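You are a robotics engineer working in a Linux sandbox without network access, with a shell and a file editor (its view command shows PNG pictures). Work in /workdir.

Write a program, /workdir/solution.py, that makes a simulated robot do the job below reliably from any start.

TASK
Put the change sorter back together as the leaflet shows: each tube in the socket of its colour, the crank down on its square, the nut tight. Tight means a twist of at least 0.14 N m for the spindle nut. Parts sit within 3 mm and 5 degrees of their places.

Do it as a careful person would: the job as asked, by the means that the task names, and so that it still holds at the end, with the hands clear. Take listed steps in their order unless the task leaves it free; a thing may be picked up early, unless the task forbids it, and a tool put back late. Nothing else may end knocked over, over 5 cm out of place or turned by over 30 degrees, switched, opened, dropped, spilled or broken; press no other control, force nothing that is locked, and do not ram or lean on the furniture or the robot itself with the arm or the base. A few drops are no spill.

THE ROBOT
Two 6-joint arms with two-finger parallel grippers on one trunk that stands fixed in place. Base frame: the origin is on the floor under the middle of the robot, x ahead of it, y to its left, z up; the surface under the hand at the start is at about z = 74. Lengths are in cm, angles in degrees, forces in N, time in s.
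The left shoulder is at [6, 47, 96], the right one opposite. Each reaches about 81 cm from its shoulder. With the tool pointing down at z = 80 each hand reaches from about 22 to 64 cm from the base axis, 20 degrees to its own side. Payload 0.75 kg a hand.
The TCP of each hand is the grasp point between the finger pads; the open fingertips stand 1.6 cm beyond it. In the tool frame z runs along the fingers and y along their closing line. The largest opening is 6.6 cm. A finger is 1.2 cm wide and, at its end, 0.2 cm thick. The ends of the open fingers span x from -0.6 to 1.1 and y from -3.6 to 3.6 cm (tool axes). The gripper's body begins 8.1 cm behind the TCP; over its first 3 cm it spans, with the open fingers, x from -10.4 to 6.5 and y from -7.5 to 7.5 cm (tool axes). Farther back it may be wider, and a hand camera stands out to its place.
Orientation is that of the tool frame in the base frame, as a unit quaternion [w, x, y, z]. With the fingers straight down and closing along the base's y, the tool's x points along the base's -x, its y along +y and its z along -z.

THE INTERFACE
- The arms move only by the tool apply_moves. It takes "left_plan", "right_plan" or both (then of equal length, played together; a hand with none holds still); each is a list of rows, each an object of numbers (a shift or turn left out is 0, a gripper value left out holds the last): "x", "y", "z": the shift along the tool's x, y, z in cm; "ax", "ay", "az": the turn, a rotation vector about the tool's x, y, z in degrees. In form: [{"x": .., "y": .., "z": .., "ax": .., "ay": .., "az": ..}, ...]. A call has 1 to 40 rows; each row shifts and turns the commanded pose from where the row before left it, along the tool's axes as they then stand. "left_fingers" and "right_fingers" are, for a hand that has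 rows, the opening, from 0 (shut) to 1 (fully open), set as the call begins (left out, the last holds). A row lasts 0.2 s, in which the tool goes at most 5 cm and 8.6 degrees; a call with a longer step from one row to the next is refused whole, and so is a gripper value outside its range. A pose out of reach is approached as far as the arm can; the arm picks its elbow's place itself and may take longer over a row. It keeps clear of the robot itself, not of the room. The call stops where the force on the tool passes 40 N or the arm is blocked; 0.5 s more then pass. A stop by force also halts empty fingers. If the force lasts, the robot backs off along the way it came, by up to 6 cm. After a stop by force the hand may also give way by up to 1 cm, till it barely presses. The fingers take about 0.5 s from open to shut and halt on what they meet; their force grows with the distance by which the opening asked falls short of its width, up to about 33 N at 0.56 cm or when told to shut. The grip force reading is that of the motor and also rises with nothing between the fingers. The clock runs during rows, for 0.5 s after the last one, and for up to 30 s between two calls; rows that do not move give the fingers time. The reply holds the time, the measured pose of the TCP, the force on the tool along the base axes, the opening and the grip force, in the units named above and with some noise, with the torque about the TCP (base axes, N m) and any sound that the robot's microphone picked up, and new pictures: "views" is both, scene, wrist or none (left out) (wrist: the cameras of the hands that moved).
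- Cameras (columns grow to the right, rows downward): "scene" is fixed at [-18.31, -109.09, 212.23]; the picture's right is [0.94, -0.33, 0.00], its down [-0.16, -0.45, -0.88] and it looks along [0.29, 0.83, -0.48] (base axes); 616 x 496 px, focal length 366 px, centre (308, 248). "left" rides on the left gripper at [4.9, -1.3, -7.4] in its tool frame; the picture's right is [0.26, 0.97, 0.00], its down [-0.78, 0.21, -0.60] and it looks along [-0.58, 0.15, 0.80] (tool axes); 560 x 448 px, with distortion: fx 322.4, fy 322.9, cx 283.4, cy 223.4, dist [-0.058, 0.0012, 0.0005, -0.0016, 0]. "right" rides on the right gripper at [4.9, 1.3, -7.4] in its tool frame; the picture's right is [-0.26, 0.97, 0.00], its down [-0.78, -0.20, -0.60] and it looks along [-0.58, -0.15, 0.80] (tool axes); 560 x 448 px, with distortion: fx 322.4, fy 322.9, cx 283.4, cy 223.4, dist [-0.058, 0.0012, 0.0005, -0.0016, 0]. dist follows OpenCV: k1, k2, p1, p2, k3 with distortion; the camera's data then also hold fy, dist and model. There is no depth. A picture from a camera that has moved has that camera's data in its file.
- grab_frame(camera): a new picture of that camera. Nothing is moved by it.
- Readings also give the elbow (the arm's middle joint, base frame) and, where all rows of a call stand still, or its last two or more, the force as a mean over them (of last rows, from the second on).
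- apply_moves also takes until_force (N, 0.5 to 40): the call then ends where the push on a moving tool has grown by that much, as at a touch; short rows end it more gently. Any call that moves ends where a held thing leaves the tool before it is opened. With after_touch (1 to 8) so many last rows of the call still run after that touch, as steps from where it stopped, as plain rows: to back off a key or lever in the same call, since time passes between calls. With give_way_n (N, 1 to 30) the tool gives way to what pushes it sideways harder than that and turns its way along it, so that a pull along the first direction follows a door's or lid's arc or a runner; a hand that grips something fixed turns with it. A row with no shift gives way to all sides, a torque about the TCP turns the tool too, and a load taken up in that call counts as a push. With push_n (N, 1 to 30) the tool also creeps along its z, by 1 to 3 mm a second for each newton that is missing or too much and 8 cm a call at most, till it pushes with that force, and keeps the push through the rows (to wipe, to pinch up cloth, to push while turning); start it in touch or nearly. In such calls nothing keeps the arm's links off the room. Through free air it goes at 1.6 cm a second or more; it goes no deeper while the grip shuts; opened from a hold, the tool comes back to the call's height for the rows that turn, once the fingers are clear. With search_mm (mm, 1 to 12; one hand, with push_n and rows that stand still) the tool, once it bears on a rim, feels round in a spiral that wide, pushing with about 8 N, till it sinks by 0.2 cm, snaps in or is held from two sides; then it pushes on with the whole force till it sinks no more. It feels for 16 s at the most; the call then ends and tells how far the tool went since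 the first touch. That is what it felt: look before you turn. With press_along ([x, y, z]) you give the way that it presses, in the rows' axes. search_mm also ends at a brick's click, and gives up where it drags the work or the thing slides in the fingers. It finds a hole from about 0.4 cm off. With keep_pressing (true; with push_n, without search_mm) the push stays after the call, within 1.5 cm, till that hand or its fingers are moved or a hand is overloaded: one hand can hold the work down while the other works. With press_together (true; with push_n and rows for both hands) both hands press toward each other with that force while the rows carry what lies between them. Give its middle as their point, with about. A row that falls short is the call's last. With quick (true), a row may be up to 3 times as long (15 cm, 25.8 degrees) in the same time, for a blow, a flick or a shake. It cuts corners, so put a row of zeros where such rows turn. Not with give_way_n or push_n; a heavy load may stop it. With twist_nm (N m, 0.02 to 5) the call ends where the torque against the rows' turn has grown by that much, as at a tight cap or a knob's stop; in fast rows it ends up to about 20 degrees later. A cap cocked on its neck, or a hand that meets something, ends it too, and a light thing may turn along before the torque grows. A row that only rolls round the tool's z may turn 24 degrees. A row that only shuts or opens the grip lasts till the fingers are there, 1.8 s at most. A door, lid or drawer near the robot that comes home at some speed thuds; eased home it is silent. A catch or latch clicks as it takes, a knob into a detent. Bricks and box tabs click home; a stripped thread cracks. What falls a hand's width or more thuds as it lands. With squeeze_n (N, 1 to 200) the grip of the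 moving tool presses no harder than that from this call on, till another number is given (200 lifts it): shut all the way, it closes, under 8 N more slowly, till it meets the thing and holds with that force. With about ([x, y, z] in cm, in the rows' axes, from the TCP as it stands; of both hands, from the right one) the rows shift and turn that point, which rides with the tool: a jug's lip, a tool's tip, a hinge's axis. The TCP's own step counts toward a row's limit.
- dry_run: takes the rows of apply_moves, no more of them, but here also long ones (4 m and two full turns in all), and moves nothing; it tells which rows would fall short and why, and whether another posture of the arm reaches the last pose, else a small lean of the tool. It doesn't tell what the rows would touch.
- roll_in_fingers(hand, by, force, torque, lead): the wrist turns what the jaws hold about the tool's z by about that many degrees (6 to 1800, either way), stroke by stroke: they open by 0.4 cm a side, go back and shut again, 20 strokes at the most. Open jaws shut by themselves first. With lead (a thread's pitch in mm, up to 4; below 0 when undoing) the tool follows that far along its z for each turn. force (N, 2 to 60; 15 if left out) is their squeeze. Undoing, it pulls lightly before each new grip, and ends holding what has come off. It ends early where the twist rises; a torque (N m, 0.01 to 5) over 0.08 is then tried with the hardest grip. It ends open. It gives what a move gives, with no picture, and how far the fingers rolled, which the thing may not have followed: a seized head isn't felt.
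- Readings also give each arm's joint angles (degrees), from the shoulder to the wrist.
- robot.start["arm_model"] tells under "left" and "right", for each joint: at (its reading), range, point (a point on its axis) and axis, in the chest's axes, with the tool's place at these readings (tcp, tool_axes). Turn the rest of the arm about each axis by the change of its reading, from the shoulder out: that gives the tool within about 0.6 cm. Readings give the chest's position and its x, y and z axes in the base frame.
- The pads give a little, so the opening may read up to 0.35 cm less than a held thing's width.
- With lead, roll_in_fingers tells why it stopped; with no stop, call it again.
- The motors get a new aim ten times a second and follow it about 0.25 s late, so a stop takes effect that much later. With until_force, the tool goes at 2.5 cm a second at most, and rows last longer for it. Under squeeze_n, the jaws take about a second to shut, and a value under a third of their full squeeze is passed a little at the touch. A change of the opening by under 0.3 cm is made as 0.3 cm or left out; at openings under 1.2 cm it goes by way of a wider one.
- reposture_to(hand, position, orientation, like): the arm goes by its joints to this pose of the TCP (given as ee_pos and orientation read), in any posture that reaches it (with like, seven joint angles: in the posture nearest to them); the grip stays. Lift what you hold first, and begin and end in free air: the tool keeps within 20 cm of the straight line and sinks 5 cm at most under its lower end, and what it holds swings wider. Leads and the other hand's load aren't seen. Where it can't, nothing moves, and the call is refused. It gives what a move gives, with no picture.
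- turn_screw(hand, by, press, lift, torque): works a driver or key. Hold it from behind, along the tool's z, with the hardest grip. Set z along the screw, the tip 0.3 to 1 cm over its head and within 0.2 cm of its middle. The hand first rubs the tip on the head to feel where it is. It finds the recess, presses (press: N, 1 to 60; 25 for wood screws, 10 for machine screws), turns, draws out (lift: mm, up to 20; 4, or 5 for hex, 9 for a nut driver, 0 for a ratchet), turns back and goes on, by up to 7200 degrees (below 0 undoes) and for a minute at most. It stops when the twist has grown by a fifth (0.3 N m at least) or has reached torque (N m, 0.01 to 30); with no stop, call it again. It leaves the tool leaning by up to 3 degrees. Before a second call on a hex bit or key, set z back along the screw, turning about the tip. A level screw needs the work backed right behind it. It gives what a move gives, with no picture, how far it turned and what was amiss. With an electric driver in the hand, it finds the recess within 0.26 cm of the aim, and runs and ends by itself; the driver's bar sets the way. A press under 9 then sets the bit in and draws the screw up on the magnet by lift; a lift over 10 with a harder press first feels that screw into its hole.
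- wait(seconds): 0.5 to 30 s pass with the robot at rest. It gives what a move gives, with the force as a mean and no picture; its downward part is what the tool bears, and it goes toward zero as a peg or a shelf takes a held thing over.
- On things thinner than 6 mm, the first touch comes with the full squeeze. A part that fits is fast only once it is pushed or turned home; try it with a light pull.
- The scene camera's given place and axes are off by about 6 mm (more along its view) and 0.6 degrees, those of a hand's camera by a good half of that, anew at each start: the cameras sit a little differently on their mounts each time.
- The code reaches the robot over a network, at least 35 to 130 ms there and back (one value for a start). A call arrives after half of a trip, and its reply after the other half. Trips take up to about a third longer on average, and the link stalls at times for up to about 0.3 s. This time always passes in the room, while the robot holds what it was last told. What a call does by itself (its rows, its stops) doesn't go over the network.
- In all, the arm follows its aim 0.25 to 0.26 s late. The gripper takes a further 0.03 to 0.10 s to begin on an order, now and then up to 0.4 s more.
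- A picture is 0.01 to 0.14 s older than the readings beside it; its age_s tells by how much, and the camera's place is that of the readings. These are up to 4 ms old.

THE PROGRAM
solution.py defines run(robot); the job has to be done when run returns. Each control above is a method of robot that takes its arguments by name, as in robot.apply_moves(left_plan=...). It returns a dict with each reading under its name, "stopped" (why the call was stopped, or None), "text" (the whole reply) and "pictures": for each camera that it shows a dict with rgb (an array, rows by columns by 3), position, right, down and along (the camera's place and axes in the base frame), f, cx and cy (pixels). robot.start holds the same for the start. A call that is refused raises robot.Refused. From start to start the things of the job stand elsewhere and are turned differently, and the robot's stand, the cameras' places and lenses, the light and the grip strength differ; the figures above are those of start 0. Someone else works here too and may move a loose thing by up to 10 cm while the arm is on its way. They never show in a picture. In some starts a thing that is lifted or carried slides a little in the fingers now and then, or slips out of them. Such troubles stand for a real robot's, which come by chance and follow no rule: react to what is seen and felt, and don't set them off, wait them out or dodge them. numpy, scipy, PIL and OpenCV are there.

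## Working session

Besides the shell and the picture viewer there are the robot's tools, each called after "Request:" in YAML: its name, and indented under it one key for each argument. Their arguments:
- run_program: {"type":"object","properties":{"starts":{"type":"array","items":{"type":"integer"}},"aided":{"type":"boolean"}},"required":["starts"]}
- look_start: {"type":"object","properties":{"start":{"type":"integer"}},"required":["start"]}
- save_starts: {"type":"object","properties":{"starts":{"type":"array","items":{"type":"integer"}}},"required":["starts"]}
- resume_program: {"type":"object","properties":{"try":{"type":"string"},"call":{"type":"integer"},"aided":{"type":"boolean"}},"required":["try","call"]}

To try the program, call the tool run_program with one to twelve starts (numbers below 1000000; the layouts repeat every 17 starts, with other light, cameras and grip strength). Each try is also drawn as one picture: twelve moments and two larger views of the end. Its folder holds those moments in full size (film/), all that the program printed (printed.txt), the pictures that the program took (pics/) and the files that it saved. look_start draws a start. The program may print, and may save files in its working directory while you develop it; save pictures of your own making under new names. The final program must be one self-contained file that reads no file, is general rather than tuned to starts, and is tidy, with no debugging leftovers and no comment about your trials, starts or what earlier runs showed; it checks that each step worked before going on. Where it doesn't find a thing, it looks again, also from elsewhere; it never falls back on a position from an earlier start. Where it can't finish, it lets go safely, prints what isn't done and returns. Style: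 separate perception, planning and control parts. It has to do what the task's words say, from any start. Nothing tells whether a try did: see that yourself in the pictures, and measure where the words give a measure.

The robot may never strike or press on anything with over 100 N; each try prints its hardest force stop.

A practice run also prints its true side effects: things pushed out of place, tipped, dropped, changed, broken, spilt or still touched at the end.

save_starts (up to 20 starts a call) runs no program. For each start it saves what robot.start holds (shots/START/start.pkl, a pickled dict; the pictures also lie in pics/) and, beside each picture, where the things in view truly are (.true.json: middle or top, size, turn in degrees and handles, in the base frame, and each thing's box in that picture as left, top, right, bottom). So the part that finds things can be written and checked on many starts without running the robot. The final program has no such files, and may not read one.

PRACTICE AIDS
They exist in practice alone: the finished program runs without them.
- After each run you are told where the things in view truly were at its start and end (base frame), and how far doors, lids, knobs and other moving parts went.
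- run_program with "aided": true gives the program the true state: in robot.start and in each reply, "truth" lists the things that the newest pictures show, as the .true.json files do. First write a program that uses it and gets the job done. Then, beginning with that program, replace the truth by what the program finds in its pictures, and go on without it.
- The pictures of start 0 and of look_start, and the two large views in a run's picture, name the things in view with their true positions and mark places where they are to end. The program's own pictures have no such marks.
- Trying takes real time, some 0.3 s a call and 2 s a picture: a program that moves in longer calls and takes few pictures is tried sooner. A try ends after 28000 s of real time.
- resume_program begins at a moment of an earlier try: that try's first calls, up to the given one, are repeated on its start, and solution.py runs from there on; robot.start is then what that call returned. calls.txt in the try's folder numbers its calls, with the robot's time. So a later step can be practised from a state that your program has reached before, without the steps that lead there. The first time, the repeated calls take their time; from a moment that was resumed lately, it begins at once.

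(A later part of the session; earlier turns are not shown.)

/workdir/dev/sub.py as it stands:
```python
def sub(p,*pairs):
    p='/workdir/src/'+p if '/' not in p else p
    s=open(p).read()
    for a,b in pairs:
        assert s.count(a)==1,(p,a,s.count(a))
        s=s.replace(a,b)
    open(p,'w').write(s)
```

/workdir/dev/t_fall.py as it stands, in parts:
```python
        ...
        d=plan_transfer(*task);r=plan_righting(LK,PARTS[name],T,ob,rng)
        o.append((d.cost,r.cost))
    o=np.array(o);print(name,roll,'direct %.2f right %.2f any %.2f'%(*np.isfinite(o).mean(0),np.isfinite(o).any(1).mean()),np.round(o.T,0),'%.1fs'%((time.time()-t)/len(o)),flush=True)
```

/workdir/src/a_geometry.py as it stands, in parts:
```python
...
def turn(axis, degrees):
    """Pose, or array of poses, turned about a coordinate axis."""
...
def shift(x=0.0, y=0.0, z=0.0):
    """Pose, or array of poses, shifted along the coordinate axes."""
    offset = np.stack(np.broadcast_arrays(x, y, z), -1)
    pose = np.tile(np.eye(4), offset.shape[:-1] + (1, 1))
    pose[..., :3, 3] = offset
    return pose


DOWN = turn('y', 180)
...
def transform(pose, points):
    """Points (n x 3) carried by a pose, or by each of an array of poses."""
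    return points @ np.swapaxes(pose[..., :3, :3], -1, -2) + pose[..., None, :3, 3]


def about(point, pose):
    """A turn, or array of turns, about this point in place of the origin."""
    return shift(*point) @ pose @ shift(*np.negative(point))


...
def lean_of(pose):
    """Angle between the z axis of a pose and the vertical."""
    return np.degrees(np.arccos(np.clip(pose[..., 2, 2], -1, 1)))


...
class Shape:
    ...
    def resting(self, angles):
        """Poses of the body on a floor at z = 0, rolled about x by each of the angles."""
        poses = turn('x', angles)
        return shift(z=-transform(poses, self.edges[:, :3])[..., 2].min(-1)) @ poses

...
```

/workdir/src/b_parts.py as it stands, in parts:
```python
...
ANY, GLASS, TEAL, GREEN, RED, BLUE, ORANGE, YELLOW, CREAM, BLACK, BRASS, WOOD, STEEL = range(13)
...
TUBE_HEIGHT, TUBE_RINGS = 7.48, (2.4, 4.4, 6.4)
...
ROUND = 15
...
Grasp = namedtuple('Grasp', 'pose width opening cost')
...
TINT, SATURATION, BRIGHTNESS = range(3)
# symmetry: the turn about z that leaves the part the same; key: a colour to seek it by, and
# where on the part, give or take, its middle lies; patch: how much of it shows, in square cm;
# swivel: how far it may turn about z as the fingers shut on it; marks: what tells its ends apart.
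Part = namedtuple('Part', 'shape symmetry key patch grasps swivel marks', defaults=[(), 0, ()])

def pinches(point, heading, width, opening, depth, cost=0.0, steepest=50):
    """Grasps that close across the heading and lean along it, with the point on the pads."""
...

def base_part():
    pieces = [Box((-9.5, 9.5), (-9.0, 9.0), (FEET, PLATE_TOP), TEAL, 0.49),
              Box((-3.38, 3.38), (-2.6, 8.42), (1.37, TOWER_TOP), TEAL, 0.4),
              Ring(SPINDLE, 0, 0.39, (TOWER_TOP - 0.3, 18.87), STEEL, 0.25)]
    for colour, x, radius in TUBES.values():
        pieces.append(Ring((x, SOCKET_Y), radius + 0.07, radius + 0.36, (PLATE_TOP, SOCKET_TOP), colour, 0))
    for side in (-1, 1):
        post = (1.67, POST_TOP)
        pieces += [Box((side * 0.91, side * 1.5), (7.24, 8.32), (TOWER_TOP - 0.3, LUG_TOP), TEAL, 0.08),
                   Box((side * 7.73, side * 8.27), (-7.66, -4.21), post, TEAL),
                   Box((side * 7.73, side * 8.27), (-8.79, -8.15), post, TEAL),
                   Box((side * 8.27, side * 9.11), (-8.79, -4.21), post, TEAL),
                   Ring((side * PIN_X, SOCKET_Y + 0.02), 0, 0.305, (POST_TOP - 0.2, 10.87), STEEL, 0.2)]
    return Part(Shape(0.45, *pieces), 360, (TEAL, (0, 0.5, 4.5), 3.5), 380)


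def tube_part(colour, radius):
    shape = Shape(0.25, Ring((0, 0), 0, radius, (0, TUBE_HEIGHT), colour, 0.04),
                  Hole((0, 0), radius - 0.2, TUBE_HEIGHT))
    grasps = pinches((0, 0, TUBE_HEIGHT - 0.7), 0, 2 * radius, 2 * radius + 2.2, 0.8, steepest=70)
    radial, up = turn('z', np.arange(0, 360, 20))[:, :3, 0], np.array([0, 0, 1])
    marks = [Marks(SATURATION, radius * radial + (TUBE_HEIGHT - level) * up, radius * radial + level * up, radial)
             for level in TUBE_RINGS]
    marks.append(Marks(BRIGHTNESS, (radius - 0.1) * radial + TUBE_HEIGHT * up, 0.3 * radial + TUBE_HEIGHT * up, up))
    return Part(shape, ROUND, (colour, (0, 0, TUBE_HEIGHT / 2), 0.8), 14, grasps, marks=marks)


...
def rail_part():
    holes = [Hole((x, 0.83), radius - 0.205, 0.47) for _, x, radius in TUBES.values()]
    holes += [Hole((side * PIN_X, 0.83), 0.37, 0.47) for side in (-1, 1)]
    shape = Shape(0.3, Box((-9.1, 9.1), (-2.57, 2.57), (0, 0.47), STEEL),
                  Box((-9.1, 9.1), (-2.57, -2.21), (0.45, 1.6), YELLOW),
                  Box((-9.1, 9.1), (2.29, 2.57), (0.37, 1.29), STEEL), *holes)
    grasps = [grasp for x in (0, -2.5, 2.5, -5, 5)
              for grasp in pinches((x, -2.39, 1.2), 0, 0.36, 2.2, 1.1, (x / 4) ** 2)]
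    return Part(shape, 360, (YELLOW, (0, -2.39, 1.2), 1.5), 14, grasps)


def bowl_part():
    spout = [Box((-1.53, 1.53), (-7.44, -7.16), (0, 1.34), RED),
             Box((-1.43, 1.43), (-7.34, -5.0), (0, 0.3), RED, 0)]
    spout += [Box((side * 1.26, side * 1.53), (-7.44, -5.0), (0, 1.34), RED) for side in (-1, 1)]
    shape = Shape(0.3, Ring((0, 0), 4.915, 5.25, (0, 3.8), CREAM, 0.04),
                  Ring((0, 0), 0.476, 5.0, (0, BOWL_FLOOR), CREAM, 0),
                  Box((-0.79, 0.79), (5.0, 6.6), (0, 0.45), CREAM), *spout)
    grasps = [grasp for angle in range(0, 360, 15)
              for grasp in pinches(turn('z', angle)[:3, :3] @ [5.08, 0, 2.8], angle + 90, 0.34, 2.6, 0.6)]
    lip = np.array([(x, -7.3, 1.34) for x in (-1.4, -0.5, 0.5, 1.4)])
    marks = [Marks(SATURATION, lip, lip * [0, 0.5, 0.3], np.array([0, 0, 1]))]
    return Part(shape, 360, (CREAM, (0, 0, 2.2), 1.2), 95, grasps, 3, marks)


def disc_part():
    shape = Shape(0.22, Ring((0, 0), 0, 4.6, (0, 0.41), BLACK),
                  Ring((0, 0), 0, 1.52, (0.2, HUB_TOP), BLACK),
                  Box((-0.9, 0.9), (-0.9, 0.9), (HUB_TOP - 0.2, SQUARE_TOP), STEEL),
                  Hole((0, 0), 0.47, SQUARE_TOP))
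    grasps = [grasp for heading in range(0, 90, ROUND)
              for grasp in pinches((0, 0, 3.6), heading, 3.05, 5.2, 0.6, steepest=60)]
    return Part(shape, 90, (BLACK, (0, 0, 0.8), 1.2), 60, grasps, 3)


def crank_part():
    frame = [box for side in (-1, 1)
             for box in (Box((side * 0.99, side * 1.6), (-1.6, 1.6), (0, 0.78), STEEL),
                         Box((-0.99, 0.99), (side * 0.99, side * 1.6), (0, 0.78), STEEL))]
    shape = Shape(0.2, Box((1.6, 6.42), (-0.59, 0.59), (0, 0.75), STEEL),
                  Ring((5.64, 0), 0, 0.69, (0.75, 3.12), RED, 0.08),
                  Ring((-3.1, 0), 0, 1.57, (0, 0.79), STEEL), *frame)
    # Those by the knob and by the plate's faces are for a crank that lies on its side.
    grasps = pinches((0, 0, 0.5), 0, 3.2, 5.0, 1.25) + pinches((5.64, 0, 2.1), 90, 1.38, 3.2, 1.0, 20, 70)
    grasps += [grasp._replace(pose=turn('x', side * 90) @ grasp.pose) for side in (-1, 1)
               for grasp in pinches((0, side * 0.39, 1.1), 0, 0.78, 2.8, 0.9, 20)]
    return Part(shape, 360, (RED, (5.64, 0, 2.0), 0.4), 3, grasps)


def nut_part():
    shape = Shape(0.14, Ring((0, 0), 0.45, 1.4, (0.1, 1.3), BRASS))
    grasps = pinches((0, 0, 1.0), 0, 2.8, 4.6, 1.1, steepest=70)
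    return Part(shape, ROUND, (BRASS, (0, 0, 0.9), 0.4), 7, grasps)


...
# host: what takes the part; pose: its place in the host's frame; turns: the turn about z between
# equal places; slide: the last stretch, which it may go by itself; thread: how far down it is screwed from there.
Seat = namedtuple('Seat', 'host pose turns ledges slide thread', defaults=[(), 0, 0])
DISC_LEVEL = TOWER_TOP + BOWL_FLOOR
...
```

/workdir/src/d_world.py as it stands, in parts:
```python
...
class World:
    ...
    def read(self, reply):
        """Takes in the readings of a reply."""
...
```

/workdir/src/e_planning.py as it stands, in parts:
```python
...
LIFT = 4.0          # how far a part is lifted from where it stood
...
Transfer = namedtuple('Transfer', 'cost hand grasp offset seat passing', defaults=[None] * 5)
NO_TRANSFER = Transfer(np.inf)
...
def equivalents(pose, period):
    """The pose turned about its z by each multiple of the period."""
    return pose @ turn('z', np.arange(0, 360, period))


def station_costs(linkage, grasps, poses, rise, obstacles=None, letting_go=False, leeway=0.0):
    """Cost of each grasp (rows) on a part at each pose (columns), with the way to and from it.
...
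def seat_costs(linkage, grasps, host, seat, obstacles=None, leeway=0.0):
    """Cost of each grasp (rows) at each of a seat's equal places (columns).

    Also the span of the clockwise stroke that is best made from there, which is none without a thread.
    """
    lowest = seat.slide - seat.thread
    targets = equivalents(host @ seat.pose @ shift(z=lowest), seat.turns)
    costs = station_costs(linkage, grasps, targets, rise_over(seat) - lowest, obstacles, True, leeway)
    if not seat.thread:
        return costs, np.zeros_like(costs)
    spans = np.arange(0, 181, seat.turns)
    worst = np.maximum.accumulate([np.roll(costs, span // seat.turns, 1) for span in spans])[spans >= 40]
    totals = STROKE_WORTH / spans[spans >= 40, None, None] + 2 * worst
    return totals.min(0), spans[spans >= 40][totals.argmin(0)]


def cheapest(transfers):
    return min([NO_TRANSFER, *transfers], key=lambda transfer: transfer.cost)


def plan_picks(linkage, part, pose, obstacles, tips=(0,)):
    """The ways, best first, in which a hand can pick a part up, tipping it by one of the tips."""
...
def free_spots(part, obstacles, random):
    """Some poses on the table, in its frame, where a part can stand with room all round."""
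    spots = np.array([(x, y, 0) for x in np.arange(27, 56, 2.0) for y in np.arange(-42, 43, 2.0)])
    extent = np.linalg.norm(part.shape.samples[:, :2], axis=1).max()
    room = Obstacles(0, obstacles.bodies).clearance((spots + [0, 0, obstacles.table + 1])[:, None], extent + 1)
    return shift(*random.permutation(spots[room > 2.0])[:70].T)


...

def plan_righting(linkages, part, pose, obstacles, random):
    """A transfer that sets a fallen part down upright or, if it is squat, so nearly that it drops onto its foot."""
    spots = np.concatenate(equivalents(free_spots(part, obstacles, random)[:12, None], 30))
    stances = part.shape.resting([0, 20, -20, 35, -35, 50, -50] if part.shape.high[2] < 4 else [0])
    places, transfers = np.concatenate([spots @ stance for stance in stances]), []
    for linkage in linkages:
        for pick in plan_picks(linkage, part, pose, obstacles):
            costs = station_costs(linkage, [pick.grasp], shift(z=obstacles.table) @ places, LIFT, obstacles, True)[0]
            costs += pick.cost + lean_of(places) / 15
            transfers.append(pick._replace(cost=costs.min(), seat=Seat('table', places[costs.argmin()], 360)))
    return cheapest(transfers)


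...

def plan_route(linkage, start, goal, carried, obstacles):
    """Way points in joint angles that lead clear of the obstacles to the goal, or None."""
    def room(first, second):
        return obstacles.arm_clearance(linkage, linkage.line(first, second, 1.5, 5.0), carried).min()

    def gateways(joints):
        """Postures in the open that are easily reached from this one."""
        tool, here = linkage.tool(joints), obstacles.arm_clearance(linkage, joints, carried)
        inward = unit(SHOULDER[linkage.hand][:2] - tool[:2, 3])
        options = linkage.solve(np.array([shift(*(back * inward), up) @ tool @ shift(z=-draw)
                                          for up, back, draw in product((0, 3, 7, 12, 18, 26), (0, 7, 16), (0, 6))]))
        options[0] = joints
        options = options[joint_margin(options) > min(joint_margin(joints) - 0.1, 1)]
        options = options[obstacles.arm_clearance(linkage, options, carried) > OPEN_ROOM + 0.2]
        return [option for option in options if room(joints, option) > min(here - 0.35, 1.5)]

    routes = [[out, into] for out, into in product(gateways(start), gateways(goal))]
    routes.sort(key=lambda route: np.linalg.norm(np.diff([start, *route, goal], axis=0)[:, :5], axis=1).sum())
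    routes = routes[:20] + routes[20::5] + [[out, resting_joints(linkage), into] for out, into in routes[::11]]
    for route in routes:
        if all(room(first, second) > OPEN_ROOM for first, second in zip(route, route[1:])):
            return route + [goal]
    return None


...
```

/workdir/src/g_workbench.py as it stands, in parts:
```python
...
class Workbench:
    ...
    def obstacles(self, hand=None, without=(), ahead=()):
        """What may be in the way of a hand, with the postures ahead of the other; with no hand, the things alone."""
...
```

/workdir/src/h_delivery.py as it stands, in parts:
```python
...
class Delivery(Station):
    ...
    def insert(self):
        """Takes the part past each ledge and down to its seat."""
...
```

```bash
cd /workdir && python3 - <<'E'
import sys;sys.path.insert(0,'dev')
from sub import sub
sub('b_parts.py',
("""# symmetry: the turn""","""# For a part that has fallen over. grasps: more of them; sides: the turns about x at which it can lie;
# tilts: those from which it settles on its foot.
Righting = namedtuple('Righting', 'grasps sides tilts', defaults=[(), (), (0, 20, -20, 35, -35, 50, -50)])
# symmetry: the turn"""),
("'shape symmetry key patch grasps swivel marks', defaults=[(), 0, ()])","'shape symmetry key patch grasps swivel marks righting',\n                  defaults=[(), 0, (), Righting()])"),
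("""def base_part():""","""def fan(frame, leans, width, opening, depth):
    \"\"\"Grasps that close along the y of a frame, at its origin, and lean from its z.\"\"\"
    return [Grasp(frame @ turn('y', lean) @ turn('z', way) @ DOWN @ shift(-0.2 * depth, 0, -depth), width, opening, 2)
            for lean, way in product(leans, (0, 180))]


def base_part():"""),
("""    return Part(shape, ROUND, (colour, (0, 0, TUBE_HEIGHT / 2), 0.8), 14, grasps, marks=marks)""",
"""    spares = [grasp for level in (1.0, 3.0, 5.0, 6.5) for grasp in
              fan(shift(z=level) @ turn('z', 90), range(30, 181, 15), 2 * radius, 2 * radius + 1.8, 0.8)]
    return Part(shape, ROUND, (colour, (0, 0, TUBE_HEIGHT / 2), 0.8), 14, grasps, 0, marks,
                Righting(spares, (90, -90), (0,)))"""),
("""    return Part(shape, 360, (YELLOW, (0, -2.39, 1.2), 1.5), 14, grasps)""",
"""    spares = [grasp for side, height in ((-1, 1.6), (1, 1.29)) for grasp in
              fan(shift(0, 2.4 * side, height / 2) @ turn('x', -90 * side), range(-45, 46, 15), height, height + 2, 0.6)]
    return Part(shape, 360, (YELLOW, (0, -2.39, 1.2), 1.5), 14, grasps, righting=Righting(spares, (90, -90)))"""),
("""    return Part(shape, 360, (CREAM, (0, 0, 2.2), 1.2), 95, grasps, 3, marks)""",
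"""    spares = fan(shift(0, -6.7, 0.7) @ turn('z', -90), range(90, 181, 10), 3.06, 5.0, 0.6)
    return Part(shape, 360, (CREAM, (0, 0, 2.2), 1.2), 95, grasps, 3, marks, Righting(spares, (180,)))"""),
("""    return Part(shape, 90, (BLACK, (0, 0, 0.8), 1.2), 60, grasps, 3)""",
"""    spares = [grasp for heading in range(0, 90, ROUND) for grasp in
              fan(turn('z', heading) @ shift(0, 4.0, 0.2) @ turn('x', -90), range(-40, 41, 20), 0.41, 2.6, 0.5)]
    return Part(shape, 90, (BLACK, (0, 0, 0.8), 1.2), 60, grasps, 3, righting=Righting(spares))"""),
("""    # Those by the knob and by the plate's faces are for a crank that lies on its side.
    grasps = pinches((0, 0, 0.5), 0, 3.2, 5.0, 1.25) + pinches((5.64, 0, 2.1), 90, 1.38, 3.2, 1.0, 20, 70)
    grasps += [grasp._replace(pose=turn('x', side * 90) @ grasp.pose) for side in (-1, 1)
               for grasp in pinches((0, side * 0.39, 1.1), 0, 0.78, 2.8, 0.9, 20)]
    return Part(shape, 360, (RED, (5.64, 0, 2.0), 0.4), 3, grasps)""",
"""    spares = fan(shift(5.64, 0, 2.1) @ turn('z', 90), range(-130, 131, 10), 1.38, 3.2, 1.0)
    for side in (-1, 1):
        spares += fan(shift(0, 1.1 * side, 0.39) @ turn('x', -90 * side), range(-50, 51, 10), 0.78, 2.8, 0.9)
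    return Part(shape, 360, (RED, (5.64, 0, 2.0), 0.4), 3, pinches((0, 0, 0.5), 0, 3.2, 5.0, 1.25),
                righting=Righting(spares, (111, -111)))"""),
("""    return Part(shape, ROUND, (BRASS, (0, 0, 0.9), 0.4), 7, grasps)""",
"""    spares = fan(shift(z=0.7) @ turn('z', 90), range(50, 131, 10), 2.8, 4.6, 1.1)
    return Part(shape, ROUND, (BRASS, (0, 0, 0.9), 0.4), 7, grasps, righting=Righting(spares, (90, -90)))"""),
("""how far down it is screwed from there.
Seat = namedtuple('Seat', 'host pose turns ledges slide thread', defaults=[(), 0, 0])""",
"""how far down it is screwed from there;
# stance: how the part is tilted in that place.
Seat = namedtuple('Seat', 'host pose turns ledges slide thread stance', defaults=[(), 0, 0, np.eye(4)])"""))
s=open('src/e_planning.py').read()
a=s.index('def plan_righting');b=s.index('def plan_route')
s=s[:a]+'''def table_seats(part, tilts, obstacles, random, count):
    """Seats at so many free spots of the table, turned every way, for a part at each of the tilts."""
    spots = np.concatenate(equivalents(free_spots(part, obstacles, random)[:count, None], 30)) if count else []
    return [Seat('table', spot, 360, stance=stance) for stance, spot in product(part.shape.resting(tilts), spots)]


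def plan_set_down(linkage, grasp, seats, obstacles):
    """The best of these seats on the table for a part that is held by this grasp."""
    if not seats:
        return NO_TRANSFER
    places = shift(z=obstacles.table) @ np.array([seat.pose @ seat.stance for seat in seats])
    costs = station_costs(linkage, [grasp], places, LIFT, obstacles, True)[0] + lean_of(places) / 15
    return Transfer(costs.min(), linkage.hand, grasp, seat=seats[costs.argmin()])


def plan_righting(linkages, part, pose, obstacles, random):
    """A transfer that sets a fallen part on its foot or, failing that, lays it so that the next one can."""
    part = part._replace(grasps=[*part.grasps, *part.righting.grasps])

    def laying(pose, seats):
        transfers = []
        for linkage in linkages:
            for pick in plan_picks(linkage, part, pose, obstacles)[:24]:
                end = plan_set_down(linkage, pick.grasp, seats, obstacles)
                transfers.append(pick._replace(cost=pick.cost + end.cost, seat=end.seat))
        return cheapest(transfers)

    footings = table_seats(part, part.righting.tilts, obstacles, random, 8)
    best = laying(pose, footings)
    sides = table_seats(part, part.righting.sides, obstacles, random, 20) if best.cost > 15 else []
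    for first in range(min(len(sides), 8)):
        turning = laying(pose, [sides[i] for i in random.permutation(len(sides))[:12]])
        if turning.hand:
            then = laying(shift(z=obstacles.table) @ turning.seat.pose @ turning.seat.stance, footings)
            best = cheapest([best, turning._replace(cost=turning.cost + then.cost)])
    return best


'''.replace(" if count else []","").replace("for first in range(min(len(sides), 8))","for _ in range(8 if sides else 0)")+s[b:]
open('src/e_planning.py','w').write(s)
sub('e_planning.py',("targets = equivalents(host @ seat.pose @ shift(z=lowest), seat.turns)","targets = equivalents(host @ seat.pose @ shift(z=lowest), seat.turns) @ seat.stance"),
("    extent = np.linalg.norm(part.shape.samples[:, :2], axis=1).max()\n","    extent = np.linalg.norm(part.shape.samples[:, :2], axis=1).max()\n"))
sub('a_geometry.py',('''        """Poses of the body on a floor at z = 0, rolled about x by each of the angles."""
        poses = turn('x', angles)
        return shift(z=-transform(poses, self.edges[:, :3])[..., 2].min(-1)) @ poses''','''        """Poses of the body, over the origin of a floor, rolled about x by each of the angles."""
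        poses = about((0, 0, self.centre[2]), turn('x', np.array(angles, float)))
        return shift(z=-transform(poses, self.edges[:, :3])[..., 2].min(-1)) @ poses'''))
E
cd dev; sed -i "s/o.append((d.cost,r.cost))/o.append((d.cost,r.cost*(-1 if r.hand and lean_of(r.seat.stance)>60 else 1)))/" t_fall.py; python3 t_fall.py "[('dime tube',90),('quarter tube',90),('penny tube',180),('nut',90)]" 1 & python3 t_fall.py "[('crank',90),('crank',111),('disc',126.5),('rail',90),('rail',-90),('bowl',90),('bowl',180)]" 1 >/tmp/o2; wait; cat /tmp/o2
```

```text
dime tube 90 direct 0.29 right 0.88 any 0.88 [[ inf  inf   9.  inf   6.  inf  inf  inf  inf  inf  inf  inf   5.  inf  inf  11.  10.]
 [  4.   3.   4. -12.   3.  inf   6. -12. -13.   4.   4. -12.   3.  inf   5.   5.   7.]] 4.9s
quarter tube 90 direct 0.65 right 0.94 any 0.94 [[ inf   8.  inf  inf   8.   7.   7.   7.   9.   8.   8.   8.   7.  inf   7.  inf  inf]
 [-13.   3. -12.   5.   4.   3.   3.   5.   3.   4.   4.   3.   4.  inf   3. -12.   3.]] 2.9s
penny tube 180 direct 0.00 right 0.82 any 0.82 [[ inf  inf  inf  inf  inf  inf  inf  inf  inf  inf  inf  inf  inf  inf  inf  inf  inf]
 [-15. -12.  inf -13. -12. -13. -12. -12. -13.  inf -12. -14. -12. -12. -12. -13.  inf]] 13.3s
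nut 90 direct 0.76 right 1.00 any 1.00 [[24. 20. 28. 40. inf 25. 22. 26. inf 24. 29. 32. inf 31. inf 42. 31.]
 [ 5.  4.  5.  4.  7.  5.  3.  5.  7.  4.  5.  5.  7.  5.  9.  5.  5.]] 2.2s
crank 90 direct 0.00 right 0.94 any 0.94 [[inf inf inf inf inf inf inf inf inf inf inf inf inf inf inf inf inf]
 [ 3.  4.  5.  3.  3.  5.  4.  3.  4.  4. inf  6.  4.  5.  3.  4.  3.]] 1.8s
crank 111 direct 0.00 right 0.94 any 0.94 [[inf inf inf inf inf inf inf inf inf inf inf inf inf inf inf inf inf]
 [ 6.  5.  5.  6.  5.  6.  6. inf  5.  6.  4.  5.  6.  6.  4.  4.  4.]] 1.2s
disc 126.5 direct 0.00 right 0.88 any 0.88 [[inf inf inf inf inf inf inf inf inf inf inf inf inf inf inf inf inf]
 [ 5.  5.  5. inf  6.  5.  5.  5.  5.  5. inf  5.  5.  5.  5.  6.  6.]] 1.2s
rail 90 direct 0.00 right 0.94 any 0.94 [[inf inf inf inf inf inf inf inf inf inf inf inf inf inf inf inf inf]
 [ 5.  5.  5.  5.  5.  5.  5.  5.  5.  5. inf  5.  5.  5.  5.  5.  7.]] 1.0s
rail -90 direct 0.00 right 1.00 any 1.00 [[inf inf inf inf inf inf inf inf inf inf inf inf inf inf inf inf inf]
 [ 5.  5.  5.  5.  5.  5.  5.  5.  6.  5.  5.  5.  5.  5.  5.  5.  5.]] 1.0s
bowl 90 direct 0.24 right 0.59 any 0.59 [[ 4. inf  2. inf inf  5. inf inf inf inf inf inf inf inf inf inf  4.]
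 [ 3.  1.  1.  1. inf  4.  6.  2. inf  2.  1. inf inf inf inf inf  2.]] 1.4s
bowl 180 direct 0.00 right 0.71 any 0.71 [[ inf  inf  inf  inf  inf  inf  inf  inf  inf  inf  inf  inf  inf  inf  inf  inf  inf]
 [ inf   7. -22.  inf   7.   7. -24. -22. -25.   7. -22.  10.  inf  inf  inf   7.   7.]] 0.4s
```

```bash
cd /workdir; ls; wc -l src/*; ls dev; ls runs | tail -30
```

```text
dev
pics
runs
shots
solution.py
src
src_old1
src_old2
src_old3
src_old4
start0
v
   223 src/a_geometry.py
   192 src/b_parts.py
   167 src/c_robot.py
   244 src/d_perception.py
   501 src/d_world.py
   305 src/e_planning.py
   119 src/f_control.py
   187 src/g_workbench.py
   195 src/h_delivery.py
   135 src/i_tightening.py
   222 src/j_assembly.py
  2490 total
b1.py
b2.py
b3.py
b4.py
b5.py
ba.py
base_fit.pkl
base_fit2.pkl
bmodel.py
c1.py
c2.py
c3.py
c4.py
calls.py
camu.py
d1.py
d2.py
d3.py
e1.py
e10.py
e11.py
e12.py
e13.py
e14.py
e15.py
e16.py
e17.py
e18.py
e19.py
e2.py
e20.py
e21.py
e3.py
e4.py
e5.py
e6.py
e7.py
e8.py
e9.py
exlib.py
f1.py
f2.py
final.py
fing.pkl
fit_bowl.pkl
fit_crank.pkl
fit_disc.pkl
fit_nut.pkl
fit_rail.pkl
fit_shield.pkl
fit_stand.pkl
fit_tube.pkl
g1.py
g2.py
hsv.pkl
hsv2.pkl
k1.py
k2.py
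k3.py
k4.py
k5.py
k6.py
lay.py
lib.py
mk.sh
mkcp.py
ml.py
mont.py
p1.py
p2.py
p3.py
p3r.py
p4.py
p5.py
pmodel.py
r_base.py
r_shield.py
rec.py
refit.py
s1.py
s2.py
s3.py
s4.npy
s4.py
s5.py
sm.sh
sub.py
t2.py
t_fall.py
t_find.py
t_new.py
t_nut.py
t_plan.py
t_search.py
t_tmp.py
trk.py
v1.py
v2.py
v3.py
v4.py
w1.py
w2.py
027_start41
028_start41
029_start41
030_start42
031_start51
031_start53
031_start55
031_start57
031_start60
031_start62
031_start63
031_start64
032_start48
032_start49
032_start50
032_start52
033_start49
034_start62
035_start54
035_start56
035_start58
035_start59
035_start61
035_start66
035_start68
035_start70
035_start72
035_start74
035_start80
035_start81
```

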